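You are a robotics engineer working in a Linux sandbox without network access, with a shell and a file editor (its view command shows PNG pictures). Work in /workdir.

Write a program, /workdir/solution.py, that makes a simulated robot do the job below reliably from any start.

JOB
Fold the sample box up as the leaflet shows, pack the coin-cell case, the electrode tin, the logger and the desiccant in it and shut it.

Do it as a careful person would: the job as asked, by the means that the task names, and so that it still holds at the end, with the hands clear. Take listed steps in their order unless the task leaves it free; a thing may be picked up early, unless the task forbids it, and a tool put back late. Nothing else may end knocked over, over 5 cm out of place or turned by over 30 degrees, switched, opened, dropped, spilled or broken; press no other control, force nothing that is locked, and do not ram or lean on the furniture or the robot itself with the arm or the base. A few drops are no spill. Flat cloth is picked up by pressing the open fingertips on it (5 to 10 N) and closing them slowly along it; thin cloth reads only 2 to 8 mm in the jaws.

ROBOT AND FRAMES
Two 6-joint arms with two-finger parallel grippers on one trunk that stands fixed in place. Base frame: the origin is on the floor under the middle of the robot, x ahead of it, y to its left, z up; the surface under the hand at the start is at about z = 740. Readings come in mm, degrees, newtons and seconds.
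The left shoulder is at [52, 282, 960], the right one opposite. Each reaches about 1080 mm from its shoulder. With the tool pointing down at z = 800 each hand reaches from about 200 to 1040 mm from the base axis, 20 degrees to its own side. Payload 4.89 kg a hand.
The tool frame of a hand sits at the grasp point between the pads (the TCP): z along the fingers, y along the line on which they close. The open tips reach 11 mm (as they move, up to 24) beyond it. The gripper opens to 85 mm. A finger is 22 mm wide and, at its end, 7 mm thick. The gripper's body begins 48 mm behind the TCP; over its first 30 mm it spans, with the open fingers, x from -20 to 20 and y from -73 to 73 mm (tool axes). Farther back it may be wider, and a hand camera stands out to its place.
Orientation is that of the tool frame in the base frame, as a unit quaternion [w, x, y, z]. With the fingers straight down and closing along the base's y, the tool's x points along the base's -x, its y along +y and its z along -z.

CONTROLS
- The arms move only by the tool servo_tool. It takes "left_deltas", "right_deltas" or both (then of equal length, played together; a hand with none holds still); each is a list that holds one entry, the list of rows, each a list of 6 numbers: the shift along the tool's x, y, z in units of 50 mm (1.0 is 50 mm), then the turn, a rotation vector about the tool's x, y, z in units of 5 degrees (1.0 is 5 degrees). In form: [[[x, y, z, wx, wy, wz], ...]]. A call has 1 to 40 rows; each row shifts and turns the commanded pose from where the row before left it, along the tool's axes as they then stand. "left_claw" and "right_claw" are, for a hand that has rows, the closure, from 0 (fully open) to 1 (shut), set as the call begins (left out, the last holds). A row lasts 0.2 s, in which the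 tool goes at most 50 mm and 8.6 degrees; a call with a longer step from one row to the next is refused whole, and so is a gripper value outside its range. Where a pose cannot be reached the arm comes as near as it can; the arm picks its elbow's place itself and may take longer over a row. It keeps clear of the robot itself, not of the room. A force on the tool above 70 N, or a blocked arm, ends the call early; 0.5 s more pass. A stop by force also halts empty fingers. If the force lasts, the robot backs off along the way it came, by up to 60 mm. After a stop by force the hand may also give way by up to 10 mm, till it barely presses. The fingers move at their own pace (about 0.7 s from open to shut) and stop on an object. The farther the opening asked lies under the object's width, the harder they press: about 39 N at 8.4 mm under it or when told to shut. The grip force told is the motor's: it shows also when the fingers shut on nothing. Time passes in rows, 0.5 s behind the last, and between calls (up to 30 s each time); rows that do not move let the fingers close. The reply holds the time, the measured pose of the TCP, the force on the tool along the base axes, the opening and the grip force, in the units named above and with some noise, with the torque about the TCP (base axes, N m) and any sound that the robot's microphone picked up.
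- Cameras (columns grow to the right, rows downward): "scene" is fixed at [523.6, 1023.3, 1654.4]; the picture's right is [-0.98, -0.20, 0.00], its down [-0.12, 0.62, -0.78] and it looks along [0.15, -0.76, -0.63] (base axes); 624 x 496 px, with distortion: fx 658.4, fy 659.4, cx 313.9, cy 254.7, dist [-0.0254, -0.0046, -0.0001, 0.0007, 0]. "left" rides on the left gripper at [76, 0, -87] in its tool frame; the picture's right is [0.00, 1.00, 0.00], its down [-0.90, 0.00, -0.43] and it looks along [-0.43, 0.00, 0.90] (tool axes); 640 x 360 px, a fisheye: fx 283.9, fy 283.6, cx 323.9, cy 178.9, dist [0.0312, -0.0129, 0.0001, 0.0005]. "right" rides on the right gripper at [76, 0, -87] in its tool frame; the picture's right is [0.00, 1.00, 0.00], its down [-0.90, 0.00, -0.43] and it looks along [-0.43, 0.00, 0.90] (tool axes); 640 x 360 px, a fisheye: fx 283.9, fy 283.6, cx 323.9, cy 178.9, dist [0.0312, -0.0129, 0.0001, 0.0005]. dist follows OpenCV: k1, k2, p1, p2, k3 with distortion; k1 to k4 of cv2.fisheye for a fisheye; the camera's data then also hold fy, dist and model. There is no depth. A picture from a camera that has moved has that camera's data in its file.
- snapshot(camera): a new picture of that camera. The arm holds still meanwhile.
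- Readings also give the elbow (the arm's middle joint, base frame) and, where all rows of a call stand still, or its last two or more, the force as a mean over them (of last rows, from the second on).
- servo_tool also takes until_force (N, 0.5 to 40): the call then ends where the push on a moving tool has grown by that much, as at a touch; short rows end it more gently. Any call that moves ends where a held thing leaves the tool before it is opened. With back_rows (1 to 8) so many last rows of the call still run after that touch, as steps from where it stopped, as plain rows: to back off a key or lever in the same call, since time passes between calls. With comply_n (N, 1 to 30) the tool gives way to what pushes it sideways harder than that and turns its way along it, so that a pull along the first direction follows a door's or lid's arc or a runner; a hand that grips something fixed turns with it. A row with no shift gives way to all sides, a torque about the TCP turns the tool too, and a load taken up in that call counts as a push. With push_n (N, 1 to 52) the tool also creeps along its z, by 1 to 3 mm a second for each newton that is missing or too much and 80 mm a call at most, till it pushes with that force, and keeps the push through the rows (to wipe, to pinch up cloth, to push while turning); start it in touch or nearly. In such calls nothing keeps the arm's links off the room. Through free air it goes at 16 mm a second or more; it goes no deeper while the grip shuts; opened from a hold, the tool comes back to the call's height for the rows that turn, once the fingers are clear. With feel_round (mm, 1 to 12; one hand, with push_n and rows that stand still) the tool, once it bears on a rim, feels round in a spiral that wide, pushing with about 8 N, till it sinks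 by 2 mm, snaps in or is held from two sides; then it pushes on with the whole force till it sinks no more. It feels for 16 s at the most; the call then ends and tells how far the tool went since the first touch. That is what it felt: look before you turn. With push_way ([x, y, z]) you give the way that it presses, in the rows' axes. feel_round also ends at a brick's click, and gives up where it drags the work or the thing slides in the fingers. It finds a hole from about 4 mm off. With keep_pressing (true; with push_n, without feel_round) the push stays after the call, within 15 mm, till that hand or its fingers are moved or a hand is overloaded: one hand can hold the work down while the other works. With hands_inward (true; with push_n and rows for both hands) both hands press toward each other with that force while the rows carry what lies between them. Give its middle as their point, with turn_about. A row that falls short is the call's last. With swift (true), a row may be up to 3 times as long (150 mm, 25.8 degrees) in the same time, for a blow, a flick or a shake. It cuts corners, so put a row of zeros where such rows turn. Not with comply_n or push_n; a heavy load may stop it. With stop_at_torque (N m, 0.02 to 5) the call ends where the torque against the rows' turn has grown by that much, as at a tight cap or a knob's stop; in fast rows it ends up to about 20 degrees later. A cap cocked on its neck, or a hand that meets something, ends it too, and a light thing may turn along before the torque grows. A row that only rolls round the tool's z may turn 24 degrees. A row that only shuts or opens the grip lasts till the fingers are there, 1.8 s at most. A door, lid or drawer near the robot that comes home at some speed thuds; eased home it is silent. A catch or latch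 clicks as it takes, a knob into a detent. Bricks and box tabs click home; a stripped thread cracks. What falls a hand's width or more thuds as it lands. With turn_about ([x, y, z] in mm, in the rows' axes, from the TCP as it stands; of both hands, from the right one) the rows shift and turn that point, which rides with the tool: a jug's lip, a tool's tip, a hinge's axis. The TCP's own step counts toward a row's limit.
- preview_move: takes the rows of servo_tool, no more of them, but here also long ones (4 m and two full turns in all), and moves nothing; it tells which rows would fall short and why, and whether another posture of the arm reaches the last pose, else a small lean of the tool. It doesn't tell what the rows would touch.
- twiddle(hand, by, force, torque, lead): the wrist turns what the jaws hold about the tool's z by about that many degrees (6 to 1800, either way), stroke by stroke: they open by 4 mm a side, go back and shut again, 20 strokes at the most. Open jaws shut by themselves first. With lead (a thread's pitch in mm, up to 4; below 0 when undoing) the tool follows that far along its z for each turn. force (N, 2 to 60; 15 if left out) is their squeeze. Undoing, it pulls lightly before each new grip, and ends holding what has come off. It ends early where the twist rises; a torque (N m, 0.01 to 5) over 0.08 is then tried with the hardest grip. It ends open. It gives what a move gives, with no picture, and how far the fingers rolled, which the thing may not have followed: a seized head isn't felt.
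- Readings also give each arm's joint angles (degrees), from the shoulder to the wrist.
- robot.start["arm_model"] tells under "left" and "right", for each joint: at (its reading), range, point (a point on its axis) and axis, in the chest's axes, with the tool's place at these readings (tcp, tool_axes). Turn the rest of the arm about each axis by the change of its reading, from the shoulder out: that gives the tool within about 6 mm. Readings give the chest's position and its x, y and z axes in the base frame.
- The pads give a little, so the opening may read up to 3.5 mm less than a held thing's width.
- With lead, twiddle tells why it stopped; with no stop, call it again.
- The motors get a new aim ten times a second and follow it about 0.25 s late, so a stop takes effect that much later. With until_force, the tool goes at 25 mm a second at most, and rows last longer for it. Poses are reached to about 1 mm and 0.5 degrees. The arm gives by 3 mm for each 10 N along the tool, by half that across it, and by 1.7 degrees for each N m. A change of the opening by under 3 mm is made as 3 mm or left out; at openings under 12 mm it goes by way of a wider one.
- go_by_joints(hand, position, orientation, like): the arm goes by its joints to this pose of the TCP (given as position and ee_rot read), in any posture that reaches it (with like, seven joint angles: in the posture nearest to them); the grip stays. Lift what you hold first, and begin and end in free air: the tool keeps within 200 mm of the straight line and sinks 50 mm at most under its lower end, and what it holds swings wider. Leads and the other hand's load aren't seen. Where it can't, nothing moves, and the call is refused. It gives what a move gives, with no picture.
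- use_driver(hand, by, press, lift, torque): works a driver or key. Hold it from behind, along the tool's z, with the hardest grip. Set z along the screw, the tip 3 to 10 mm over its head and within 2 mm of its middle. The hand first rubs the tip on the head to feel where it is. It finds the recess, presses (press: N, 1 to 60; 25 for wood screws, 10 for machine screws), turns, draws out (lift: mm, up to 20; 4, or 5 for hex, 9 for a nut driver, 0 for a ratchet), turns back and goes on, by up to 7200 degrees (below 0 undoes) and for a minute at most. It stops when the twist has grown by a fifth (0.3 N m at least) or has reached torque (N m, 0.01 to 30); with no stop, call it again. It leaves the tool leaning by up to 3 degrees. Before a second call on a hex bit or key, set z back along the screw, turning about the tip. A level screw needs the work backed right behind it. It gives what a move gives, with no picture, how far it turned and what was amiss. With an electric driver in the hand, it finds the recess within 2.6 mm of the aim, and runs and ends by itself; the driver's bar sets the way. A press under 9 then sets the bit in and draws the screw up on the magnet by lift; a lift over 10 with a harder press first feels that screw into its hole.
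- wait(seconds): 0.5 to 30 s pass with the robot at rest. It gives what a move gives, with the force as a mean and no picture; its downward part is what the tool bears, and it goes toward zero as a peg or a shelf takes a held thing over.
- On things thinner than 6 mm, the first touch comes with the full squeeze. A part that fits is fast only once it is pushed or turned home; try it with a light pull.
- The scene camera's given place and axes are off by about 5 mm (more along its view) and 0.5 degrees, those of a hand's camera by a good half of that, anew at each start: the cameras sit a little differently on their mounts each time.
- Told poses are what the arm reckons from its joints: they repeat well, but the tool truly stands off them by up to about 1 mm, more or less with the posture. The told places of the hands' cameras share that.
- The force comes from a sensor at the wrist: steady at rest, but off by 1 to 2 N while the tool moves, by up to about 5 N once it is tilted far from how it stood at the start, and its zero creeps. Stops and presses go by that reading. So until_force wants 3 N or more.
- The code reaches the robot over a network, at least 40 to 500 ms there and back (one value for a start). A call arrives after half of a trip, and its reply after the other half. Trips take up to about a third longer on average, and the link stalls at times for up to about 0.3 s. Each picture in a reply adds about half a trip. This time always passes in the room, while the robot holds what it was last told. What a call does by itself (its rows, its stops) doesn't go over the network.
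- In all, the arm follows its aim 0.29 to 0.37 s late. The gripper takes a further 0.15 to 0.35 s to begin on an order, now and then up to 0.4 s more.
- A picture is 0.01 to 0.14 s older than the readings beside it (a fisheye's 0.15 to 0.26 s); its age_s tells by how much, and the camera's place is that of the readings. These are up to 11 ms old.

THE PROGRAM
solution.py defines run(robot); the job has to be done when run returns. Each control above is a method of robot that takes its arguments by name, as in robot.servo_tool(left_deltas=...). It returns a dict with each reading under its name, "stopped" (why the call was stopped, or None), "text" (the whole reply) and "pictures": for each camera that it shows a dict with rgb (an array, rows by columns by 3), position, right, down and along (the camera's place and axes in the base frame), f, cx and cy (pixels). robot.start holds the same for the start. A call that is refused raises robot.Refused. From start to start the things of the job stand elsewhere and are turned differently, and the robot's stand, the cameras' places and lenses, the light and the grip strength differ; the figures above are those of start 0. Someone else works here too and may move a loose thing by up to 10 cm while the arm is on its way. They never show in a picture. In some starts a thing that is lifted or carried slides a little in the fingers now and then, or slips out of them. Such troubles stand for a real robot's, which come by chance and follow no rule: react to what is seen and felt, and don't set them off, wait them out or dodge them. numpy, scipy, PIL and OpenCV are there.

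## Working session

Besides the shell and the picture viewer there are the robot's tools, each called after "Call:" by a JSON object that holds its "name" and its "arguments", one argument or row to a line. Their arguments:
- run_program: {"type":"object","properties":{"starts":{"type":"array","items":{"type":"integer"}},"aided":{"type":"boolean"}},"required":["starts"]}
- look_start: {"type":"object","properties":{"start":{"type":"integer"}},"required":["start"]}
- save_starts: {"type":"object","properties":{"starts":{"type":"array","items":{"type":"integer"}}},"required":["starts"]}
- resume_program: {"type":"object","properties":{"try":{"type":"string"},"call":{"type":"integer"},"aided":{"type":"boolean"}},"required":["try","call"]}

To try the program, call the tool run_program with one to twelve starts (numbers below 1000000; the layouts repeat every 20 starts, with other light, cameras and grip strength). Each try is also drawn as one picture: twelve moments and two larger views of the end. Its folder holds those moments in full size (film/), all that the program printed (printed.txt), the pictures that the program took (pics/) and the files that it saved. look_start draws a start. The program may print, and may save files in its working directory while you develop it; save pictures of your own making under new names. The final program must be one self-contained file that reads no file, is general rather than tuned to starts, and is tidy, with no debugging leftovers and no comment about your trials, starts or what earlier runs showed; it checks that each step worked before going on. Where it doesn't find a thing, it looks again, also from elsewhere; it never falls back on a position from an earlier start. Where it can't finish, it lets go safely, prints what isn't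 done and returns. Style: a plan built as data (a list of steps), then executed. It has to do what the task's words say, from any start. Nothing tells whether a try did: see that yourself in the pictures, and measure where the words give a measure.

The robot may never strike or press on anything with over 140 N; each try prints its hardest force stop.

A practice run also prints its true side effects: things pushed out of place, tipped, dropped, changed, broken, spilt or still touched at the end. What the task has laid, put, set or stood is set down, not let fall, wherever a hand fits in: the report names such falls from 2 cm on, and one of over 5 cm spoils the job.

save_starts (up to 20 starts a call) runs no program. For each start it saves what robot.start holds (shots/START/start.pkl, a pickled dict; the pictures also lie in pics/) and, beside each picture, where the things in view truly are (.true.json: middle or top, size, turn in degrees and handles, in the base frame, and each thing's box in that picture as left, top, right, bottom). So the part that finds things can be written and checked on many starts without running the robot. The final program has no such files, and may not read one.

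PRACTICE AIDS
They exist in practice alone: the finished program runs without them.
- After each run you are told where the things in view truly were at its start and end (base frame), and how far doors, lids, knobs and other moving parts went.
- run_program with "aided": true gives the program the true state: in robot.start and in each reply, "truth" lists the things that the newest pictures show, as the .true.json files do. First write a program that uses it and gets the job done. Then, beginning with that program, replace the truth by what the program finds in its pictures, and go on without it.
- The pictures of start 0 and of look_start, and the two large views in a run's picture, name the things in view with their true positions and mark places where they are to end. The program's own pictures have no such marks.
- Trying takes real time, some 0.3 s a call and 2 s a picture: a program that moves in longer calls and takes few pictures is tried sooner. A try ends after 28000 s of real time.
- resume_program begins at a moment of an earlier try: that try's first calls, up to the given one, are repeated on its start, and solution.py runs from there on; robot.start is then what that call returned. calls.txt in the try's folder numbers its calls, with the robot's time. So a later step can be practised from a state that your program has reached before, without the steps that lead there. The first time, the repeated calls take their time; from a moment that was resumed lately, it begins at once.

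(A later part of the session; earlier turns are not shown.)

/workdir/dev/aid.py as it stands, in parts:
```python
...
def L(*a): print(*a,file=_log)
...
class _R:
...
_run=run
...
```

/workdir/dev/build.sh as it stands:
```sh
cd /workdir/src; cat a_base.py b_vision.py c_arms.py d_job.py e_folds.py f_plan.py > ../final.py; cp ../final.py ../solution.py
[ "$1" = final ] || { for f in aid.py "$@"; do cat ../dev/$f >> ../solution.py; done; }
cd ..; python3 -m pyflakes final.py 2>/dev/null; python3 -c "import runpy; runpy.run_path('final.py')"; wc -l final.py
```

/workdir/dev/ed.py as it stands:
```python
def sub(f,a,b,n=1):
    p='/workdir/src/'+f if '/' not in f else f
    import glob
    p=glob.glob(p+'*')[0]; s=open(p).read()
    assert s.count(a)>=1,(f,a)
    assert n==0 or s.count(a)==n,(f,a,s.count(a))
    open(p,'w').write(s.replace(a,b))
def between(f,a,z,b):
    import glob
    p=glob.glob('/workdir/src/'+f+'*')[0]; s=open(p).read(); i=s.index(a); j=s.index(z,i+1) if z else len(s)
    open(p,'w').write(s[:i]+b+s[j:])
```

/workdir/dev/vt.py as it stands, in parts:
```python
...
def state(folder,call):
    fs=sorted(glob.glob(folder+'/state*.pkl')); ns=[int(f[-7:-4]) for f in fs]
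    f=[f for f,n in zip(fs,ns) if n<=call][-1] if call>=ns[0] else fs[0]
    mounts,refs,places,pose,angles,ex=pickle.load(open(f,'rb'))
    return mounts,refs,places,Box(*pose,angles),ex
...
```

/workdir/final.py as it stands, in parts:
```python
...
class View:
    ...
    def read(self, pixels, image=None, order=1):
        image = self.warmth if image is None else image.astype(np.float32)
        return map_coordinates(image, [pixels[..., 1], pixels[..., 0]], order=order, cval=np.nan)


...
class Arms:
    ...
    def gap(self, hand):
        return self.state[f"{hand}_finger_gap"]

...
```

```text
truly, at the start (base frame, mm): sample box middle [685.0, 108.0, 741.0], turned -25.0 degrees; coin-cell case middle [772.0, -305.0, 748.0], turned 34.0 degrees; sample box inside top [685.0, 110.0, 743.0], turned -25.0 degrees; electrode tin middle [544.0, -214.0, 749.0], turned 123.0 degrees; logger middle [576.0, 376.0, 748.0], turned 26.0 degrees; desiccant middle [536.0, 483.0, 748.0], turned -28.0 degrees; sample box inner wall middle [611.0, -47.0, 741.0], turned to -0.0 degrees (shut 90.0, open 0.0); sample box wall top middle [623.0, -21.0, 741.0], turned to -0.0 degrees (shut 90.0, open 0.0); sample box front wall middle [636.0, 5.0, 741.0], turned to -0.0 degrees (shut 90.0, open 0.0); sample box left front ear middle [537.0, 51.0, 741.0], turned to -0.0 degrees (shut 90.0, open 0.0); sample box right front ear middle [735.0, -42.0, 741.0], turned to -0.0 degrees (shut 90.0, open 0.0); sample box left lid wing middle [692.0, 357.0, 741.0], turned to 0.0 degrees (shut 90.0, open 0.0); sample box left back ear middle [635.0, 259.0, 741.0], turned to 0.0 degrees (shut 90.0, open 0.0); sample box lid middle [781.0, 311.0, 741.0], turned to 0.0 degrees (shut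 90.0, open 0.0); sample box back wall middle [734.0, 212.0, 741.0], turned to -0.0 degrees (shut 90.0, open 0.0); sample box left side middle [586.0, 155.0, 741.0], turned to 0.0 degrees (shut 90.0, open 0.0)
truly, at the end (base frame, mm): sample box middle [685.0, 108.0, 741.0], turned -25.0 degrees; coin-cell case middle [772.0, -305.0, 748.0], turned 34.0 degrees; sample box inside top [685.0, 110.0, 743.0], turned -25.0 degrees; electrode tin middle [544.0, -214.0, 749.0], turned 123.0 degrees; logger middle [576.0, 376.0, 748.0], turned 26.0 degrees; desiccant middle [536.0, 483.0, 748.0], turned -28.0 degrees; sample box left side middle [586.0, 155.0, 741.0], turned to 0.0 degrees (shut 90.0, open 0.0); sample box left back ear middle [635.0, 259.0, 741.0], turned to 0.0 degrees (shut 90.0, open 0.0); sample box left front ear middle [537.0, 51.0, 741.0], turned to -0.0 degrees (shut 90.0, open 0.0); sample box inner wall middle [611.0, -47.0, 741.0], turned to -0.0 degrees (shut 90.0, open 0.0); sample box wall top middle [623.0, -21.0, 741.0], turned to -0.0 degrees (shut 90.0, open 0.0); sample box left lid wing middle [692.0, 357.0, 741.0], turned to 0.0 degrees (shut 90.0, open 0.0); sample box back wall middle [734.0, 212.0, 741.0], turned to -0.0 degrees (shut 90.0, open 0.0); sample box front wall middle [636.0, 5.0, 741.0], turned to -0.0 degrees (shut 90.0, open 0.0)
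truly, parts that move: sample box inner wall turns from 90 (shut) to 0 (open) degrees: -0 at the start, -0 to -0 on the way, -0 at the end; sample box wall top turns from 90 (shut) to 0 (open) degrees: -0 at the start, -0 to -0 on the way, -0 at the end; sample box front wall turns from 90 (shut) to 0 (open) degrees: -0 at the start, -0 to -0 on the way, -0 at the end; sample box left front ear turns from 90 (shut) to 0 (open) degrees: -0 at the start, -0 to -0 on the way, -0 at the end; sample box right front ear turns from 90 (shut) to 0 (open) degrees: -0 at the start, -0 to -0 on the way, -0 at the end; sample box left lid wing turns from 90 (shut) to 0 (open) degrees: 0 at the start, 0 to 0 on the way, 0 at the end; sample box left back ear turns from 90 (shut) to 0 (open) degrees: 0 at the start, 0 to 0 on the way, 0 at the end; sample box lid turns from 90 (shut) to 0 (open) degrees: 0 at the start, 0 to 0 on the way, 0 at the end
Traceback (most recent call last):
  File "solution.py", line 1360, in run
    _run(_R(robot)); L('END',_J[0].arms.state['time'])
    ~~~~^^^^^^^^^^^
  File "solution.py", line 1279, in run
    surveyed = any(attempt(job, "survey", job.survey) for _ in range(2))
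  File "solution.py", line 1279, in <genexpr>
    surveyed = any(attempt(job, "survey", job.survey) for _ in range(2))
                   ~~~~~~~^^^^^^^^^^^^^^^^^^^^^^^^^^^
  File "solution.py", line 1357, in attempt
    return _att(job,name,act,*a)
  File "solution.py", line 1244, in attempt
    action(*arguments)
    ~~~~~~^^^^^^^^^^^^
  File "solution.py", line 1355, in act
    try: action(*a)
         ~~~~~~^^^^
  File "solution.py", line 686, in survey
    views += [view for station in stations for view in self.see_from(*station)]
                                                       ~~~~~~~~~~~~~^^^^^^^^^^
  File "solution.py", line 670, in see_from
    return [self.see(hand) for hand in HANDS]
            ~~~~~~~~^^^^^^
  File "solution.py", line 643, in see
    view = View(hand, self.robot.snapshot(camera=hand)["pictures"][hand], self.arms.gap(hand), self.references)
                      ~~~~~~~~~~~~~~~~~~~^^^^^^^^^^^^^
  File "solution.py", line 1303, in snapshot
    import json; print(json.dumps([_N[0],o[k['camera']+'_finger_gap'],{t['name']:[*t['centre'],t['yaw']] for t in o.get('truth',[]) if t['name'] in [x.name for x in THINGS]+['sample box']}]),file=open('truth.jsonl','a'))
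                                         ~^^^^^^^^^^^^^^^^^^^^^^^^^^^
KeyError: 'left_finger_gap'

start 43: the program crashed; ended at 4 s after 3 calls; force stops 0; side effects: none; picture: runs/037_start43/film.png
truly, at the start (base frame, mm): sample box middle [604.0, 27.0, 741.0], turned 179.0 degrees; coin-cell case middle [761.0, -310.0, 748.0], turned 156.0 degrees; sample box inside top [604.0, 25.0, 743.0], turned 179.0 degrees; electrode tin middle [601.0, -392.0, 749.0], turned -36.0 degrees; logger middle [652.0, 436.0, 748.0], turned 94.0 degrees; desiccant middle [823.0, 489.0, 748.0], turned -36.0 degrees; sample box lid flap middle [599.0, -302.0, 741.0], turned to 0.0 degrees (shut 90.0, open 0.0); sample box lid middle [601.0, -197.0, 741.0], turned to 0.0 degrees (shut 90.0, open 0.0); sample box left lid wing middle [700.0, -202.0, 741.0], turned to 0.0 degrees (shut 90.0, open 0.0); sample box inner wall middle [607.0, 199.0, 741.0], turned to 0.0 degrees (shut 90.0, open 0.0); sample box right lid wing middle [501.0, -199.0, 741.0], turned to 0.0 degrees (shut 90.0, open 0.0); sample box wall top middle [606.0, 171.0, 741.0], turned to -0.0 degrees (shut 90.0, open 0.0); sample box front wall middle [606.0, 142.0, 741.0], turned to -0.0 degrees (shut 90.0, open 0.0); sample box back wall middle [602.0, -88.0, 741.0], turned to -0.0 degrees (shut 90.0, open 0.0); sample box left back ear middle [712.0, -89.0, 741.0], turned to 0.0 degrees (shut 90.0, open 0.0); sample box right front ear middle [496.0, 143.0, 741.0], turned to -0.0 degrees (shut 90.0, open 0.0)
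truly, at the end (base frame, mm): sample box middle [604.0, 27.0, 741.0], turned 179.0 degrees; coin-cell case middle [761.0, -310.0, 748.0], turned 156.0 degrees; sample box inside top [604.0, 25.0, 743.0], turned 179.0 degrees; electrode tin middle [601.0, -392.0, 749.0], turned -36.0 degrees; logger middle [652.0, 436.0, 748.0], turned 94.0 degrees; desiccant middle [823.0, 489.0, 748.0], turned -36.0 degrees; sample box right lid wing middle [501.0, -199.0, 741.0], turned to 0.0 degrees (shut 90.0, open 0.0); sample box right front ear middle [496.0, 143.0, 741.0], turned to -0.0 degrees (shut 90.0, open 0.0); sample box right back ear middle [493.0, -86.0, 741.0], turned to 0.0 degrees (shut 90.0, open 0.0); sample box lid middle [601.0, -197.0, 741.0], turned to 0.0 degrees (shut 90.0, open 0.0); sample box inner wall middle [607.0, 199.0, 741.0], turned to 0.0 degrees (shut 90.0, open 0.0); sample box lid flap middle [599.0, -302.0, 741.0], turned to 0.0 degrees (shut 90.0, open 0.0); sample box wall top middle [606.0, 171.0, 741.0], turned to -0.0 degrees (shut 90.0, open 0.0); sample box front wall middle [606.0, 142.0, 741.0], turned to -0.0 degrees (shut 90.0, open 0.0); sample box right side middle [494.0, 28.0, 741.0], turned to 0.0 degrees (shut 90.0, open 0.0); sample box back wall middle [602.0, -88.0, 741.0], turned to -0.0 degrees (shut 90.0, open 0.0)
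truly, parts that move: sample box lid flap turns from 90 (shut) to 0 (open) degrees: 0 at the start, 0 to 0 on the way, 0 at the end; sample box lid turns from 90 (shut) to 0 (open) degrees: 0 at the start, 0 to 0 on the way, 0 at the end; sample box left lid wing turns from 90 (shut) to 0 (open) degrees: 0 at the start, 0 to 0 on the way, 0 at the end; sample box inner wall turns from 90 (shut) to 0 (open) degrees: 0 at the start, 0 to 0 on the way, 0 at the end; sample box right lid wing turns from 90 (shut) to 0 (open) degrees: 0 at the start, 0 to 0 on the way, 0 at the end; sample box wall top turns from 90 (shut) to 0 (open) degrees: -0 at the start, -0 to -0 on the way, -0 at the end; sample box front wall turns from 90 (shut) to 0 (open) degrees: -0 at the start, -0 to -0 on the way, -0 at the end; sample box back wall turns from 90 (shut) to 0 (open) degrees: -0 at the start, -0 to -0 on the way, -0 at the end
Traceback (most recent call last):
  File "solution.py", line 1360, in run
    _run(_R(robot)); L('END',_J[0].arms.state['time'])
    ~~~~^^^^^^^^^^^
  File "solution.py", line 1279, in run
    surveyed = any(attempt(job, "survey", job.survey) for _ in range(2))
  File "solution.py", line 1279, in <genexpr>
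    surveyed = any(attempt(job, "survey", job.survey) for _ in range(2))
                   ~~~~~~~^^^^^^^^^^^^^^^^^^^^^^^^^^^
  File "solution.py", line 1357, in attempt
    return _att(job,name,act,*a)
  File "solution.py", line 1244, in attempt
    action(*arguments)
    ~~~~~~^^^^^^^^^^^^
  File "solution.py", line 1355, in act
    try: action(*a)
         ~~~~~~^^^^
  File "solution.py", line 686, in survey
    views += [view for station in stations for view in self.see_from(*station)]
                                                       ~~~~~~~~~~~~~^^^^^^^^^^
  File "solution.py", line 670, in see_from
    return [self.see(hand) for hand in HANDS]
            ~~~~~~~~^^^^^^
  File "solution.py", line 643, in see
    view = View(hand, self.robot.snapshot(camera=hand)["pictures"][hand], self.arms.gap(hand), self.references)
                      ~~~~~~~~~~~~~~~~~~~^^^^^^^^^^^^^
  File "solution.py", line 1303, in snapshot
    import json; print(json.dumps([_N[0],o[k['camera']+'_finger_gap'],{t['name']:[*t['centre'],t['yaw']] for t in o.get('truth',[]) if t['name'] in [x.name for x in THINGS]+['sample box']}]),file=open('truth.jsonl','a'))
                                         ~^^^^^^^^^^^^^^^^^^^^^^^^^^^
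KeyError: 'left_finger_gap'

start 44: the program crashed; ended at 3 s after 3 calls; force stops 0; side effects: none; picture: runs/037_start44/film.png
truly, at the start (base frame, mm): sample box middle [641.0, -40.0, 741.0], turned 9.0 degrees; coin-cell case middle [770.0, -436.0, 748.0], turned 49.0 degrees; sample box inside top [640.0, -39.0, 743.0], turned 9.0 degrees; electrode tin middle [626.0, -336.0, 749.0], turned -100.0 degrees; logger middle [909.0, 291.0, 748.0], turned -4.0 degrees; desiccant middle [749.0, 381.0, 748.0], turned 81.0 degrees; sample box left lid wing middle [508.0, 170.0, 741.0], turned to 0.0 degrees (shut 90.0, open 0.0); sample box lid middle [607.0, 181.0, 741.0], turned to 0.0 degrees (shut 90.0, open 0.0); sample box left back ear middle [515.0, 56.0, 741.0], turned to 0.0 degrees (shut 90.0, open 0.0); sample box back wall middle [623.0, 73.0, 741.0], turned to -0.0 degrees (shut 90.0, open 0.0); sample box lid flap middle [591.0, 285.0, 741.0], turned to 0.0 degrees (shut 90.0, open 0.0); sample box right lid wing middle [704.0, 200.0, 741.0], turned to 0.0 degrees (shut 90.0, open 0.0); sample box inner wall middle [667.0, -210.0, 741.0], turned to -0.0 degrees (shut 90.0, open 0.0); sample box right back ear middle [732.0, 89.0, 741.0], turned to 0.0 degrees (shut 90.0, open 0.0); sample box wall top middle [662.0, -182.0, 741.0], turned to -0.0 degrees (shut 90.0, open 0.0); sample box left front ear middle [550.0, -171.0, 741.0], turned to -0.0 degrees (shut 90.0, open 0.0)
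truly, at the end (base frame, mm): sample box middle [641.0, -40.0, 741.0], turned 9.0 degrees; coin-cell case middle [770.0, -436.0, 748.0], turned 49.0 degrees; sample box inside top [640.0, -39.0, 743.0], turned 9.0 degrees; electrode tin middle [626.0, -336.0, 749.0], turned -100.0 degrees; logger middle [909.0, 291.0, 748.0], turned -4.0 degrees; desiccant middle [749.0, 381.0, 748.0], turned 81.0 degrees; sample box left lid wing middle [508.0, 170.0, 741.0], turned to 0.0 degrees (shut 90.0, open 0.0); sample box left front ear middle [550.0, -171.0, 741.0], turned to -0.0 degrees (shut 90.0, open 0.0); sample box lid flap middle [591.0, 285.0, 741.0], turned to 0.0 degrees (shut 90.0, open 0.0); sample box lid middle [607.0, 181.0, 741.0], turned to 0.0 degrees (shut 90.0, open 0.0); sample box left back ear middle [515.0, 56.0, 741.0], turned to 0.0 degrees (shut 90.0, open 0.0); sample box left side middle [532.0, -57.0, 741.0], turned to -0.0 degrees (shut 90.0, open 0.0); sample box wall top middle [662.0, -182.0, 741.0], turned to -0.0 degrees (shut 90.0, open 0.0); sample box inner wall middle [667.0, -210.0, 741.0], turned to -0.0 degrees (shut 90.0, open 0.0); sample box front wall middle [658.0, -154.0, 741.0], turned to -0.0 degrees (shut 90.0, open 0.0); sample box back wall middle [623.0, 73.0, 741.0], turned to -0.0 degrees (shut 90.0, open 0.0)
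truly, parts that move: sample box left lid wing turns from 90 (shut) to 0 (open) degrees: 0 at the start, 0 to 0 on the way, 0 at the end; sample box lid turns from 90 (shut) to 0 (open) degrees: 0 at the start, 0 to 0 on the way, 0 at the end; sample box left back ear turns from 90 (shut) to 0 (open) degrees: 0 at the start, 0 to 0 on the way, 0 at the end; sample box back wall turns from 90 (shut) to 0 (open) degrees: -0 at the start, -0 to -0 on the way, -0 at the end; sample box lid flap turns from 90 (shut) to 0 (open) degrees: 0 at the start, 0 to 0 on the way, 0 at the end; sample box right lid wing turns from 90 (shut) to 0 (open) degrees: 0 at the start, 0 to 0 on the way, 0 at the end; sample box inner wall turns from 90 (shut) to 0 (open) degrees: -0 at the start, -0 to -0 on the way, -0 at the end; sample box right back ear turns from 90 (shut) to 0 (open) degrees: 0 at the start, 0 to 0 on the way, 0 at the end
Traceback (most recent call last):
  File "solution.py", line 1360, in run
    _run(_R(robot)); L('END',_J[0].arms.state['time'])
    ~~~~^^^^^^^^^^^
  File "solution.py", line 1279, in run
    surveyed = any(attempt(job, "survey", job.survey) for _ in range(2))
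  File "solution.py", line 1279, in <genexpr>
    surveyed = any(attempt(job, "survey", job.survey) for _ in range(2))
                   ~~~~~~~^^^^^^^^^^^^^^^^^^^^^^^^^^^
  File "solution.py", line 1357, in attempt
    return _att(job,name,act,*a)
  File "solution.py", line 1244, in attempt
    action(*arguments)
    ~~~~~~^^^^^^^^^^^^
  File "solution.py", line 1355, in act
    try: action(*a)
         ~~~~~~^^^^
  File "solution.py", line 686, in survey
    views += [view for station in stations for view in self.see_from(*station)]
                                                       ~~~~~~~~~~~~~^^^^^^^^^^
  File "solution.py", line 670, in see_from
    return [self.see(hand) for hand in HANDS]
            ~~~~~~~~^^^^^^
  File "solution.py", line 643, in see
    view = View(hand, self.robot.snapshot(camera=hand)["pictures"][hand], self.arms.gap(hand), self.references)
                      ~~~~~~~~~~~~~~~~~~~^^^^^^^^^^^^^
  File "solution.py", line 1303, in snapshot
    import json; print(json.dumps([_N[0],o[k['camera']+'_finger_gap'],{t['name']:[*t['centre'],t['yaw']] for t in o.get('truth',[]) if t['name'] in [x.name for x in THINGS]+['sample box']}]),file=open('truth.jsonl','a'))
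                                         ~^^^^^^^^^^^^^^^^^^^^^^^^^^^
KeyError: 'left_finger_gap'

start 45: the program crashed; ended at 4 s after 3 calls; force stops 0; side effects: none; picture: runs/037_start45/film.png
truly, at the start (base frame, mm): sample box middle [755.0, -60.0, 741.0], turned -27.0 degrees; coin-cell case middle [825.0, -326.0, 748.0], turned -63.0 degrees; sample box inside top [756.0, -59.0, 743.0], turned -27.0 degrees; electrode tin middle [848.0, -450.0, 749.0], turned -56.0 degrees; logger middle [587.0, 303.0, 748.0], turned 50.0 degrees; desiccant middle [782.0, 329.0, 748.0], turned -129.0 degrees; sample box inner wall middle [677.0, -213.0, 741.0], turned to 0.0 degrees (shut 90.0, open 0.0); sample box right front ear middle [800.0, -212.0, 741.0], turned to -0.0 degrees (shut 90.0, open 0.0); sample box wall top middle [690.0, -188.0, 741.0], turned to -0.0 degrees (shut 90.0, open 0.0); sample box front wall middle [703.0, -162.0, 741.0], turned to -0.0 degrees (shut 90.0, open 0.0); sample box left back ear middle [709.0, 91.0, 741.0], turned to 0.0 degrees (shut 90.0, open 0.0); sample box left side middle [657.0, -10.0, 741.0], turned to 0.0 degrees (shut 90.0, open 0.0); sample box left lid wing middle [770.0, 188.0, 741.0], turned to 0.0 degrees (shut 90.0, open 0.0); sample box left front ear middle [605.0, -113.0, 741.0], turned to -0.0 degrees (shut 90.0, open 0.0); sample box right side middle [853.0, -110.0, 741.0], turned to 0.0 degrees (shut 90.0, open 0.0); sample box back wall middle [807.0, 42.0, 741.0], turned to -0.0 degrees (shut 90.0, open 0.0)
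truly, at the end (base frame, mm): sample box middle [755.0, -60.0, 741.0], turned -27.0 degrees; coin-cell case middle [825.0, -326.0, 748.0], turned -63.0 degrees; sample box inside top [756.0, -59.0, 743.0], turned -27.0 degrees; electrode tin middle [848.0, -450.0, 749.0], turned -56.0 degrees; logger middle [587.0, 303.0, 748.0], turned 50.0 degrees; desiccant middle [782.0, 329.0, 748.0], turned -129.0 degrees; sample box left front ear middle [605.0, -113.0, 741.0], turned to -0.0 degrees (shut 90.0, open 0.0); sample box inner wall middle [677.0, -213.0, 741.0], turned to 0.0 degrees (shut 90.0, open 0.0); sample box wall top middle [690.0, -188.0, 741.0], turned to -0.0 degrees (shut 90.0, open 0.0); sample box front wall middle [703.0, -162.0, 741.0], turned to -0.0 degrees (shut 90.0, open 0.0); sample box left back ear middle [709.0, 91.0, 741.0], turned to 0.0 degrees (shut 90.0, open 0.0); sample box left side middle [657.0, -10.0, 741.0], turned to 0.0 degrees (shut 90.0, open 0.0)
truly, parts that move: sample box inner wall turns from 90 (shut) to 0 (open) degrees: 0 at the start, 0 to 0 on the way, 0 at the end; sample box right front ear turns from 90 (shut) to 0 (open) degrees: -0 at the start, -0 to -0 on the way, -0 at the end; sample box wall top turns from 90 (shut) to 0 (open) degrees: -0 at the start, -0 to -0 on the way, -0 at the end; sample box front wall turns from 90 (shut) to 0 (open) degrees: -0 at the start, -0 to -0 on the way, -0 at the end; sample box left back ear turns from 90 (shut) to 0 (open) degrees: 0 at the start, 0 to 0 on the way, 0 at the end; sample box left side turns from 90 (shut) to 0 (open) degrees: 0 at the start, 0 to 0 on the way, 0 at the end; sample box left lid wing turns from 90 (shut) to 0 (open) degrees: 0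 at the start, 0 to 0 on the way, 0 at the end; sample box left front ear turns from 90 (shut) to 0 (open) degrees: -0 at the start, -0 to -0 on the way, -0 at the end
Traceback (most recent call last):
  File "solution.py", line 1360, in run
    _run(_R(robot)); L('END',_J[0].arms.state['time'])
    ~~~~^^^^^^^^^^^
  File "solution.py", line 1279, in run
    surveyed = any(attempt(job, "survey", job.survey) for _ in range(2))
  File "solution.py", line 1279, in <genexpr>
    surveyed = any(attempt(job, "survey", job.survey) for _ in range(2))
                   ~~~~~~~^^^^^^^^^^^^^^^^^^^^^^^^^^^
  File "solution.py", line 1357, in attempt
    return _att(job,name,act,*a)
  File "solution.py", line 1244, in attempt
    action(*arguments)
    ~~~~~~^^^^^^^^^^^^
  File "solution.py", line 1355, in act
    try: action(*a)
         ~~~~~~^^^^
  File "solution.py", line 686, in survey
    views += [view for station in stations for view in self.see_from(*station)]
                                                       ~~~~~~~~~~~~~^^^^^^^^^^
  File "solution.py", line 670, in see_from
    return [self.see(hand) for hand in HANDS]
            ~~~~~~~~^^^^^^
  File "solution.py", line 643, in see
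    view = View(hand, self.robot.snapshot(camera=hand)["pictures"][hand], self.arms.gap(hand), self.references)
                      ~~~~~~~~~~~~~~~~~~~^^^^^^^^^^^^^
  File "solution.py", line 1303, in snapshot
    import json; print(json.dumps([_N[0],o[k['camera']+'_finger_gap'],{t['name']:[*t['centre'],t['yaw']] for t in o.get('truth',[]) if t['name'] in [x.name for x in THINGS]+['sample box']}]),file=open('truth.jsonl','a'))
                                         ~^^^^^^^^^^^^^^^^^^^^^^^^^^^
KeyError: 'left_finger_gap'

start 46: the program crashed; ended at 4 s after 3 calls; force stops 0; side effects: none; picture: runs/037_start46/film.png
truly, at the start (base frame, mm): sample box middle [786.0, -39.0, 741.0], turned 179.0 degrees; coin-cell case middle [819.0, -487.0, 748.0], turned 124.0 degrees; sample box inside top [786.0, -41.0, 743.0], turned 179.0 degrees; electrode tin middle [672.0, -436.0, 749.0], turned 119.0 degrees; logger middle [763.0, 380.0, 748.0], turned -83.0 degrees; desiccant middle [800.0, 241.0, 748.0], turned -123.0 degrees; sample box right lid wing middle [682.0, -265.0, 741.0], turned to 0.0 degrees (shut 90.0, open 0.0); sample box lid flap middle [780.0, -368.0, 741.0], turned to 0.0 degrees (shut 90.0, open 0.0); sample box lid middle [782.0, -263.0, 741.0], turned to 0.0 degrees (shut 90.0, open 0.0); sample box right back ear middle [674.0, -151.0, 741.0], turned to 0.0 degrees (shut 90.0, open 0.0); sample box inner wall middle [789.0, 133.0, 741.0], turned to 0.0 degrees (shut 90.0, open 0.0); sample box right front ear middle [678.0, 78.0, 741.0], turned to -0.0 degrees (shut 90.0, open 0.0); sample box back wall middle [784.0, -154.0, 741.0], turned to -0.0 degrees (shut 90.0, open 0.0); sample box wall top middle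 [788.0, 104.0, 741.0], turned to -0.0 degrees (shut 90.0, open 0.0); sample box left lid wing middle [881.0, -268.0, 741.0], turned to 0.0 degrees (shut 90.0, open 0.0); sample box front wall middle [788.0, 76.0, 741.0], turned to -0.0 degrees (shut 90.0, open 0.0)
truly, at the end (base frame, mm): sample box middle [786.0, -39.0, 741.0], turned 179.0 degrees; coin-cell case middle [819.0, -487.0, 748.0], turned 124.0 degrees; sample box inside top [786.0, -41.0, 743.0], turned 179.0 degrees; electrode tin middle [672.0, -436.0, 749.0], turned 119.0 degrees; logger middle [763.0, 380.0, 748.0], turned -83.0 degrees; desiccant middle [800.0, 241.0, 748.0], turned -123.0 degrees; sample box right lid wing middle [682.0, -265.0, 741.0], turned to 0.0 degrees (shut 90.0, open 0.0); sample box right back ear middle [674.0, -151.0, 741.0], turned to 0.0 degrees (shut 90.0, open 0.0); sample box right front ear middle [678.0, 78.0, 741.0], turned to -0.0 degrees (shut 90.0, open 0.0); sample box right side middle [676.0, -37.0, 741.0], turned to 0.0 degrees (shut 90.0, open 0.0)
truly, parts that move: sample box right lid wing turns from 90 (shut) to 0 (open) degrees: 0 at the start, 0 to 0 on the way, 0 at the end; sample box lid flap turns from 90 (shut) to 0 (open) degrees: 0 at the start, 0 to 0 on the way, 0 at the end; sample box lid turns from 90 (shut) to 0 (open) degrees: 0 at the start, 0 to 0 on the way, 0 at the end; sample box right back ear turns from 90 (shut) to 0 (open) degrees: 0 at the start, 0 to 0 on the way, 0 at the end; sample box inner wall turns from 90 (shut) to 0 (open) degrees: 0 at the start, 0 to 0 on the way, 0 at the end; sample box right front ear turns from 90 (shut) to 0 (open) degrees: -0 at the start, -0 to -0 on the way, -0 at the end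; sample box back wall turns from 90 (shut) to 0 (open) degrees: -0 at the start, -0 to -0 on the way, -0 at the end; sample box wall top turns from 90 (shut) to 0 (open) degrees: -0 at the start, -0 to -0 on the way, -0 at the end
Traceback (most recent call last):
  File "solution.py", line 1360, in run
    _run(_R(robot)); L('END',_J[0].arms.state['time'])
    ~~~~^^^^^^^^^^^
  File "solution.py", line 1279, in run
    surveyed = any(attempt(job, "survey", job.survey) for _ in range(2))
  File "solution.py", line 1279, in <genexpr>
    surveyed = any(attempt(job, "survey", job.survey) for _ in range(2))
                   ~~~~~~~^^^^^^^^^^^^^^^^^^^^^^^^^^^
  File "solution.py", line 1357, in attempt
    return _att(job,name,act,*a)
  File "solution.py", line 1244, in attempt
    action(*arguments)
    ~~~~~~^^^^^^^^^^^^
  File "solution.py", line 1355, in act
    try: action(*a)
         ~~~~~~^^^^
  File "solution.py", line 686, in survey
    views += [view for station in stations for view in self.see_from(*station)]
                                                       ~~~~~~~~~~~~~^^^^^^^^^^
  File "solution.py", line 670, in see_from
    return [self.see(hand) for hand in HANDS]
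            ~~~~~~~~^^^^^^
  File "solution.py", line 643, in see
    view = View(hand, self.robot.snapshot(camera=hand)["pictures"][hand], self.arms.gap(hand), self.references)
                      ~~~~~~~~~~~~~~~~~~~^^^^^^^^^^^^^
  File "solution.py", line 1303, in snapshot
    import json; print(json.dumps([_N[0],o[k['camera']+'_finger_gap'],{t['name']:[*t['centre'],t['yaw']] for t in o.get('truth',[]) if t['name'] in [x.name for x in THINGS]+['sample box']}]),file=open('truth.jsonl','a'))
                                         ~^^^^^^^^^^^^^^^^^^^^^^^^^^^
KeyError: 'left_finger_gap'

start 47: the program crashed; ended at 4 s after 3 calls; force stops 0; side effects: none; picture: runs/037_start47/film.png
truly, at the start (base frame, mm): sample box middle [550.0, 127.0, 741.0], turned 160.0 degrees; coin-cell case middle [700.0, -232.0, 748.0], turned 80.0 degrees; sample box inside top [549.0, 125.0, 743.0], turned 160.0 degrees; electrode tin middle [551.0, -364.0, 749.0], turned -139.0 degrees; logger middle [633.0, 546.0, 748.0], turned 148.0 degrees; desiccant middle [654.0, 469.0, 748.0], turned -173.0 degrees; sample box left lid wing middle [564.0, -121.0, 741.0], turned to 0.0 degrees (shut 90.0, open 0.0); sample box lid middle [472.0, -84.0, 741.0], turned to -0.0 degrees (shut 90.0, open 0.0); sample box left back ear middle [613.0, -18.0, 741.0], turned to 0.0 degrees (shut 90.0, open 0.0); sample box back wall middle [510.0, 19.0, 741.0], turned to -0.0 degrees (shut 90.0, open 0.0); sample box inner wall middle [609.0, 288.0, 741.0], turned to -0.0 degrees (shut 90.0, open 0.0); sample box lid flap middle [436.0, -182.0, 741.0], turned to 0.0 degrees (shut 90.0, open 0.0); sample box wall top middle [599.0, 261.0, 741.0], turned to -0.0 degrees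 (shut 90.0, open 0.0); sample box right lid wing middle [378.0, -53.0, 741.0], turned to 0.0 degrees (shut 90.0, open 0.0); sample box left side middle [652.0, 89.0, 741.0], turned to -0.0 degrees (shut 90.0, open 0.0); sample box right back ear middle [407.0, 57.0, 741.0], turned to 0.0 degrees (shut 90.0, open 0.0)
truly, at the end (base frame, mm): sample box middle [550.0, 127.0, 741.0], turned 160.0 degrees; coin-cell case middle [700.0, -232.0, 748.0], turned 80.0 degrees; sample box inside top [549.0, 125.0, 743.0], turned 160.0 degrees; electrode tin middle [551.0, -364.0, 749.0], turned -139.0 degrees; logger middle [633.0, 546.0, 748.0], turned 148.0 degrees; desiccant middle [654.0, 469.0, 748.0], turned -173.0 degrees; sample box lid flap middle [436.0, -182.0, 741.0], turned to 0.0 degrees (shut 90.0, open 0.0); sample box right front ear middle [486.0, 272.0, 741.0], turned to -0.0 degrees (shut 90.0, open 0.0); sample box right side middle [447.0, 164.0, 741.0], turned to -0.0 degrees (shut 90.0, open 0.0); sample box lid middle [472.0, -84.0, 741.0], turned to -0.0 degrees (shut 90.0, open 0.0); sample box front wall middle [589.0, 234.0, 741.0], turned to -0.0 degrees (shut 90.0, open 0.0); sample box wall top middle [599.0, 261.0, 741.0], turned to -0.0 degrees (shut 90.0, open 0.0); sample box left lid wing middle [564.0, -121.0, 741.0], turned to 0.0 degrees (shut 90.0, open 0.0); sample box right back ear middle [407.0, 57.0, 741.0], turned to 0.0 degrees (shut 90.0, open 0.0); sample box inner wall middle [609.0, 288.0, 741.0], turned to -0.0 degrees (shut 90.0, open 0.0); sample box right lid wing middle [378.0, -53.0, 741.0], turned to 0.0 degrees (shut 90.0, open 0.0)
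truly, parts that move: sample box left lid wing turns from 90 (shut) to 0 (open) degrees: 0 at the start, 0 to 0 on the way, 0 at the end; sample box lid turns from 90 (shut) to 0 (open) degrees: -0 at the start, -0 to -0 on the way, -0 at the end; sample box left back ear turns from 90 (shut) to 0 (open) degrees: 0 at the start, 0 to 0 on the way, 0 at the end; sample box back wall turns from 90 (shut) to 0 (open) degrees: -0 at the start, -0 to -0 on the way, -0 at the end; sample box inner wall turns from 90 (shut) to 0 (open) degrees: -0 at the start, -0 to -0 on the way, -0 at the end; sample box lid flap turns from 90 (shut) to 0 (open) degrees: 0 at the start, 0 to 0 on the way, 0 at the end; sample box wall top turns from 90 (shut) to 0 (open) degrees: -0 at the start, -0 to -0 on the way, -0 at the end; sample box right lid wing turns from 90 (shut) to 0 (open) degrees: 0 at the start, 0 to 0 on the way, 0 at the end
Traceback (most recent call last):
  File "solution.py", line 1360, in run
    _run(_R(robot)); L('END',_J[0].arms.state['time'])
    ~~~~^^^^^^^^^^^
  File "solution.py", line 1279, in run
    surveyed = any(attempt(job, "survey", job.survey) for _ in range(2))
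  File "solution.py", line 1279, in <genexpr>
    surveyed = any(attempt(job, "survey", job.survey) for _ in range(2))
                   ~~~~~~~^^^^^^^^^^^^^^^^^^^^^^^^^^^
  File "solution.py", line 1357, in attempt
    return _att(job,name,act,*a)
  File "solution.py", line 1244, in attempt
    action(*arguments)
    ~~~~~~^^^^^^^^^^^^
  File "solution.py", line 1355, in act
    try: action(*a)
         ~~~~~~^^^^
  File "solution.py", line 686, in survey
    views += [view for station in stations for view in self.see_from(*station)]
                                                       ~~~~~~~~~~~~~^^^^^^^^^^
  File "solution.py", line 670, in see_from
    return [self.see(hand) for hand in HANDS]
            ~~~~~~~~^^^^^^
  File "solution.py", line 643, in see
    view = View(hand, self.robot.snapshot(camera=hand)["pictures"][hand], self.arms.gap(hand), self.references)
                      ~~~~~~~~~~~~~~~~~~~^^^^^^^^^^^^^
  File "solution.py", line 1303, in snapshot
    import json; print(json.dumps([_N[0],o[k['camera']+'_finger_gap'],{t['name']:[*t['centre'],t['yaw']] for t in o.get('truth',[]) if t['name'] in [x.name for x in THINGS]+['sample box']}]),file=open('truth.jsonl','a'))
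                                         ~^^^^^^^^^^^^^^^^^^^^^^^^^^^
KeyError: 'left_finger_gap'

start 34: the program crashed; ended at 4 s after 3 calls; force stops 0; side effects: none; picture: runs/037_start34/film.png
truly, at the start (base frame, mm): sample box middle [645.0, 81.0, 741.0], turned 8.0 degrees; coin-cell case middle [613.0, -293.0, 748.0], turned 7.0 degrees; sample box inside top [645.0, 83.0, 743.0], turned 8.0 degrees; electrode tin middle [810.0, -171.0, 749.0], turned 140.0 degrees; logger middle [632.0, 491.0, 748.0], turned -97.0 degrees; desiccant middle [771.0, 404.0, 748.0], turned 176.0 degrees; sample box left front ear middle [553.0, -48.0, 741.0], turned to -0.0 degrees (shut 90.0, open 0.0); sample box inner wall middle [669.0, -89.0, 741.0], turned to -0.0 degrees (shut 90.0, open 0.0); sample box wall top middle [665.0, -61.0, 741.0], turned to -0.0 degrees (shut 90.0, open 0.0); sample box front wall middle [661.0, -32.0, 741.0], turned to -0.0 degrees (shut 90.0, open 0.0); sample box right lid wing middle [711.0, 321.0, 741.0], turned to 0.0 degrees (shut 90.0, open 0.0); sample box lid middle [613.0, 303.0, 741.0], turned to 0.0 degrees (shut 90.0, open 0.0); sample box left side middle [536.0, 66.0, 741.0], turned to 0.0 degrees (shut 90.0, open 0.0); sample box lid flap middle [599.0, 407.0, 741.0], turned to 0.0 degrees (shut 90.0, open 0.0); sample box back wall middle [629.0, 195.0, 741.0], turned to -0.0 degrees (shut 90.0, open 0.0); sample box right back ear middle [737.0, 210.0, 741.0], turned to 0.0 degrees (shut 90.0, open 0.0)
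truly, at the end (base frame, mm): sample box middle [645.0, 81.0, 741.0], turned 8.0 degrees; coin-cell case middle [613.0, -293.0, 748.0], turned 7.0 degrees; sample box inside top [645.0, 83.0, 743.0], turned 8.0 degrees; electrode tin middle [810.0, -171.0, 749.0], turned 140.0 degrees; logger middle [632.0, 491.0, 748.0], turned -97.0 degrees; desiccant middle [771.0, 404.0, 748.0], turned 176.0 degrees; sample box left back ear middle [520.0, 179.0, 741.0], turned to 0.0 degrees (shut 90.0, open 0.0); sample box left lid wing middle [515.0, 293.0, 741.0], turned to 0.0 degrees (shut 90.0, open 0.0); sample box lid middle [613.0, 303.0, 741.0], turned to 0.0 degrees (shut 90.0, open 0.0); sample box left side middle [536.0, 66.0, 741.0], turned to 0.0 degrees (shut 90.0, open 0.0); sample box back wall middle [629.0, 195.0, 741.0], turned to -0.0 degrees (shut 90.0, open 0.0); sample box left front ear middle [553.0, -48.0, 741.0], turned to -0.0 degrees (shut 90.0, open 0.0); sample box lid flap middle [599.0, 407.0, 741.0], turned to 0.0 degrees (shut 90.0, open 0.0); sample box inner wall middle [669.0, -89.0, 741.0], turned to -0.0 degrees (shut 90.0, open 0.0); sample box wall top middle [665.0, -61.0, 741.0], turned to -0.0 degrees (shut 90.0, open 0.0); sample box right lid wing middle [711.0, 321.0, 741.0], turned to 0.0 degrees (shut 90.0, open 0.0)
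truly, parts that move: sample box left front ear turns from 90 (shut) to 0 (open) degrees: -0 at the start, -0 to -0 on the way, -0 at the end; sample box inner wall turns from 90 (shut) to 0 (open) degrees: -0 at the start, -0 to -0 on the way, -0 at the end; sample box wall top turns from 90 (shut) to 0 (open) degrees: -0 at the start, -0 to -0 on the way, -0 at the end; sample box front wall turns from 90 (shut) to 0 (open) degrees: -0 at the start, -0 to -0 on the way, -0 at the end; sample box right lid wing turns from 90 (shut) to 0 (open) degrees: 0 at the start, 0 to 0 on the way, 0 at the end; sample box lid turns from 90 (shut) to 0 (open) degrees: 0 at the start, 0 to 0 on the way, 0 at the end; sample box left side turns from 90 (shut) to 0 (open) degrees: 0 at the start, 0 to 0 on the way, 0 at the end; sample box lid flap turns from 90 (shut) to 0 (open) degrees: 0 at the start, 0 to 0 on the way, 0 at the end
Traceback (most recent call last):
  File "solution.py", line 1360, in run
    _run(_R(robot)); L('END',_J[0].arms.state['time'])
    ~~~~^^^^^^^^^^^
  File "solution.py", line 1279, in run
    surveyed = any(attempt(job, "survey", job.survey) for _ in range(2))
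  File "solution.py", line 1279, in <genexpr>
    surveyed = any(attempt(job, "survey", job.survey) for _ in range(2))
                   ~~~~~~~^^^^^^^^^^^^^^^^^^^^^^^^^^^
  File "solution.py", line 1357, in attempt
    return _att(job,name,act,*a)
  File "solution.py", line 1244, in attempt
    action(*arguments)
    ~~~~~~^^^^^^^^^^^^
  File "solution.py", line 1355, in act
    try: action(*a)
         ~~~~~~^^^^
  File "solution.py", line 686, in survey
    views += [view for station in stations for view in self.see_from(*station)]
                                                       ~~~~~~~~~~~~~^^^^^^^^^^
  File "solution.py", line 670, in see_from
    return [self.see(hand) for hand in HANDS]
            ~~~~~~~~^^^^^^
  File "solution.py", line 643, in see
    view = View(hand, self.robot.snapshot(camera=hand)["pictures"][hand], self.arms.gap(hand), self.references)
                      ~~~~~~~~~~~~~~~~~~~^^^^^^^^^^^^^
  File "solution.py", line 1303, in snapshot
    import json; print(json.dumps([_N[0],o[k['camera']+'_finger_gap'],{t['name']:[*t['centre'],t['yaw']] for t in o.get('truth',[]) if t['name'] in [x.name for x in THINGS]+['sample box']}]),file=open('truth.jsonl','a'))
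                                         ~^^^^^^^^^^^^^^^^^^^^^^^^^^^
KeyError: 'left_finger_gap'

start 35: the program crashed; ended at 4 s after 3 calls; force stops 0; side effects: none; picture: runs/037_start35/film.png
truly, at the start (base frame, mm): sample box middle [595.0, 40.0, 741.0], turned -27.0 degrees; coin-cell case middle [706.0, -323.0, 748.0], turned -58.0 degrees; sample box inside top [596.0, 41.0, 743.0], turned -27.0 degrees; electrode tin middle [553.0, -348.0, 749.0], turned 120.0 degrees; logger middle [515.0, 314.0, 748.0], turned 74.0 degrees; desiccant middle [701.0, 421.0, 748.0], turned -130.0 degrees; sample box right front ear middle [640.0, -112.0, 741.0], turned to -0.0 degrees (shut 90.0, open 0.0); sample box left back ear middle [550.0, 192.0, 741.0], turned to 0.0 degrees (shut 90.0, open 0.0); sample box inner wall middle [516.0, -113.0, 741.0], turned to 0.0 degrees (shut 90.0, open 0.0); sample box left lid wing middle [611.0, 288.0, 741.0], turned to 0.0 degrees (shut 90.0, open 0.0); sample box wall top middle [529.0, -88.0, 741.0], turned to -0.0 degrees (shut 90.0, open 0.0); sample box back wall middle [647.0, 142.0, 741.0], turned to -0.0 degrees (shut 90.0, open 0.0); sample box front wall middle [543.0, -62.0, 741.0], turned to -0.0 degrees (shut 90.0, open 0.0); sample box lid middle [697.0, 239.0, 741.0], turned to 0.0 degrees (shut 90.0, open 0.0); sample box left side middle [497.0, 90.0, 741.0], turned to 0.0 degrees (shut 90.0, open 0.0); sample box right side middle [693.0, -10.0, 741.0], turned to 0.0 degrees (shut 90.0, open 0.0)
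truly, at the end (base frame, mm): sample box middle [595.0, 40.0, 741.0], turned -27.0 degrees; coin-cell case middle [706.0, -323.0, 748.0], turned -58.0 degrees; sample box inside top [596.0, 41.0, 743.0], turned -27.0 degrees; electrode tin middle [553.0, -348.0, 749.0], turned 120.0 degrees; logger middle [515.0, 314.0, 748.0], turned 74.0 degrees; desiccant middle [701.0, 421.0, 748.0], turned -130.0 degrees; sample box left back ear middle [550.0, 192.0, 741.0], turned to 0.0 degrees (shut 90.0, open 0.0); sample box inner wall middle [516.0, -113.0, 741.0], turned to 0.0 degrees (shut 90.0, open 0.0); sample box left side middle [497.0, 90.0, 741.0], turned to 0.0 degrees (shut 90.0, open 0.0); sample box wall top middle [529.0, -88.0, 741.0], turned to -0.0 degrees (shut 90.0, open 0.0); sample box left lid wing middle [611.0, 288.0, 741.0], turned to 0.0 degrees (shut 90.0, open 0.0); sample box front wall middle [543.0, -62.0, 741.0], turned to -0.0 degrees (shut 90.0, open 0.0); sample box left front ear middle [445.0, -12.0, 741.0], turned to -0.0 degrees (shut 90.0, open 0.0); sample box back wall middle [647.0, 142.0, 741.0], turned to -0.0 degrees (shut 90.0, open 0.0); sample box right front ear middle [640.0, -112.0, 741.0], turned to -0.0 degrees (shut 90.0, open 0.0); sample box lid middle [697.0, 239.0, 741.0], turned to 0.0 degrees (shut 90.0, open 0.0)
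truly, parts that move: sample box right front ear turns from 90 (shut) to 0 (open) degrees: -0 at the start, -0 to -0 on the way, -0 at the end; sample box left back ear turns from 90 (shut) to 0 (open) degrees: 0 at the start, 0 to 0 on the way, 0 at the end; sample box inner wall turns from 90 (shut) to 0 (open) degrees: 0 at the start, 0 to 0 on the way, 0 at the end; sample box left lid wing turns from 90 (shut) to 0 (open) degrees: 0 at the start, 0 to 0 on the way, 0 at the end; sample box wall top turns from 90 (shut) to 0 (open) degrees: -0 at the start, -0 to -0 on the way, -0 at the end; sample box back wall turns from 90 (shut) to 0 (open) degrees: -0 at the start, -0 to -0 on the way, -0 at the end; sample box front wall turns from 90 (shut) to 0 (open) degrees: -0 at the start, -0 to -0 on the way, -0 at the end; sample box lid turns from 90 (shut) to 0 (open) degrees: 0 at the start, 0 to 0 on the way, 0 at the end
Traceback (most recent call last):
  File "solution.py", line 1360, in run
    _run(_R(robot)); L('END',_J[0].arms.state['time'])
    ~~~~^^^^^^^^^^^
  File "solution.py", line 1279, in run
    surveyed = any(attempt(job, "survey", job.survey) for _ in range(2))
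  File "solution.py", line 1279, in <genexpr>
    surveyed = any(attempt(job, "survey", job.survey) for _ in range(2))
                   ~~~~~~~^^^^^^^^^^^^^^^^^^^^^^^^^^^
  File "solution.py", line 1357, in attempt
    return _att(job,name,act,*a)
  File "solution.py", line 1244, in attempt
    action(*arguments)
    ~~~~~~^^^^^^^^^^^^
  File "solution.py", line 1355, in act
    try: action(*a)
         ~~~~~~^^^^
  File "solution.py", line 686, in survey
    views += [view for station in stations for view in self.see_from(*station)]
                                                       ~~~~~~~~~~~~~^^^^^^^^^^
  File "solution.py", line 670, in see_from
    return [self.see(hand) for hand in HANDS]
            ~~~~~~~~^^^^^^
  File "solution.py", line 643, in see
    view = View(hand, self.robot.snapshot(camera=hand)["pictures"][hand], self.arms.gap(hand), self.references)
                      ~~~~~~~~~~~~~~~~~~~^^^^^^^^^^^^^
  File "solution.py", line 1303, in snapshot
    import json; print(json.dumps([_N[0],o[k['camera']+'_finger_gap'],{t['name']:[*t['centre'],t['yaw']] for t in o.get('truth',[]) if t['name'] in [x.name for x in THINGS]+['sample box']}]),file=open('truth.jsonl','a'))
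                                         ~^^^^^^^^^^^^^^^^^^^^^^^^^^^
KeyError: 'left_finger_gap'
```

```bash
cd /workdir; python3 - <<'E'
exec(open('/workdir/dev/ed.py').read())
sub('/workdir/dev/aid.py',"o[k['camera']+'_finger_gap']","_J[0].arms.gap(k['camera'])")
sub('/workdir/dev/aid.py',"        import json; print(json.dumps(","        import json\n        try: print(json.dumps(")
sub('/workdir/dev/aid.py',"file=open('truth.jsonl','a'))\n","file=open('truth.jsonl','a'))\n        except Exception as e: L('LOGERR',repr(e))\n")
sub('/workdir/dev/aid.py',"    _run(_R(robot)); L('END',_J[0].arms.state['time'])","""    try: _run(_R(robot))
    except Exception:
        import traceback; L('TROUBLE CRASH',traceback.format_exc()); print('crash')
    L('END',_J[0].arms.state['time'])""")
E
bash dev/build.sh; grep -n "'centre'\|'yaw'" dev/aid.py | cut -c1-80; rm -rf runs/037*
```

```text
1282 final.py
22:        try: print(json.dumps([_N[0],_J[0].arms.gap(k['camera']),{t['name']:[
36:    if t: o='box%s y%.0f '%(job.box.local(t['centre'])[:2],wrap(t['yaw']-job.
60:        o=' '.join('%s%s'%(t.name[:3],p[:2]-_T[t.name]['centre'][:2]) for t,p
```

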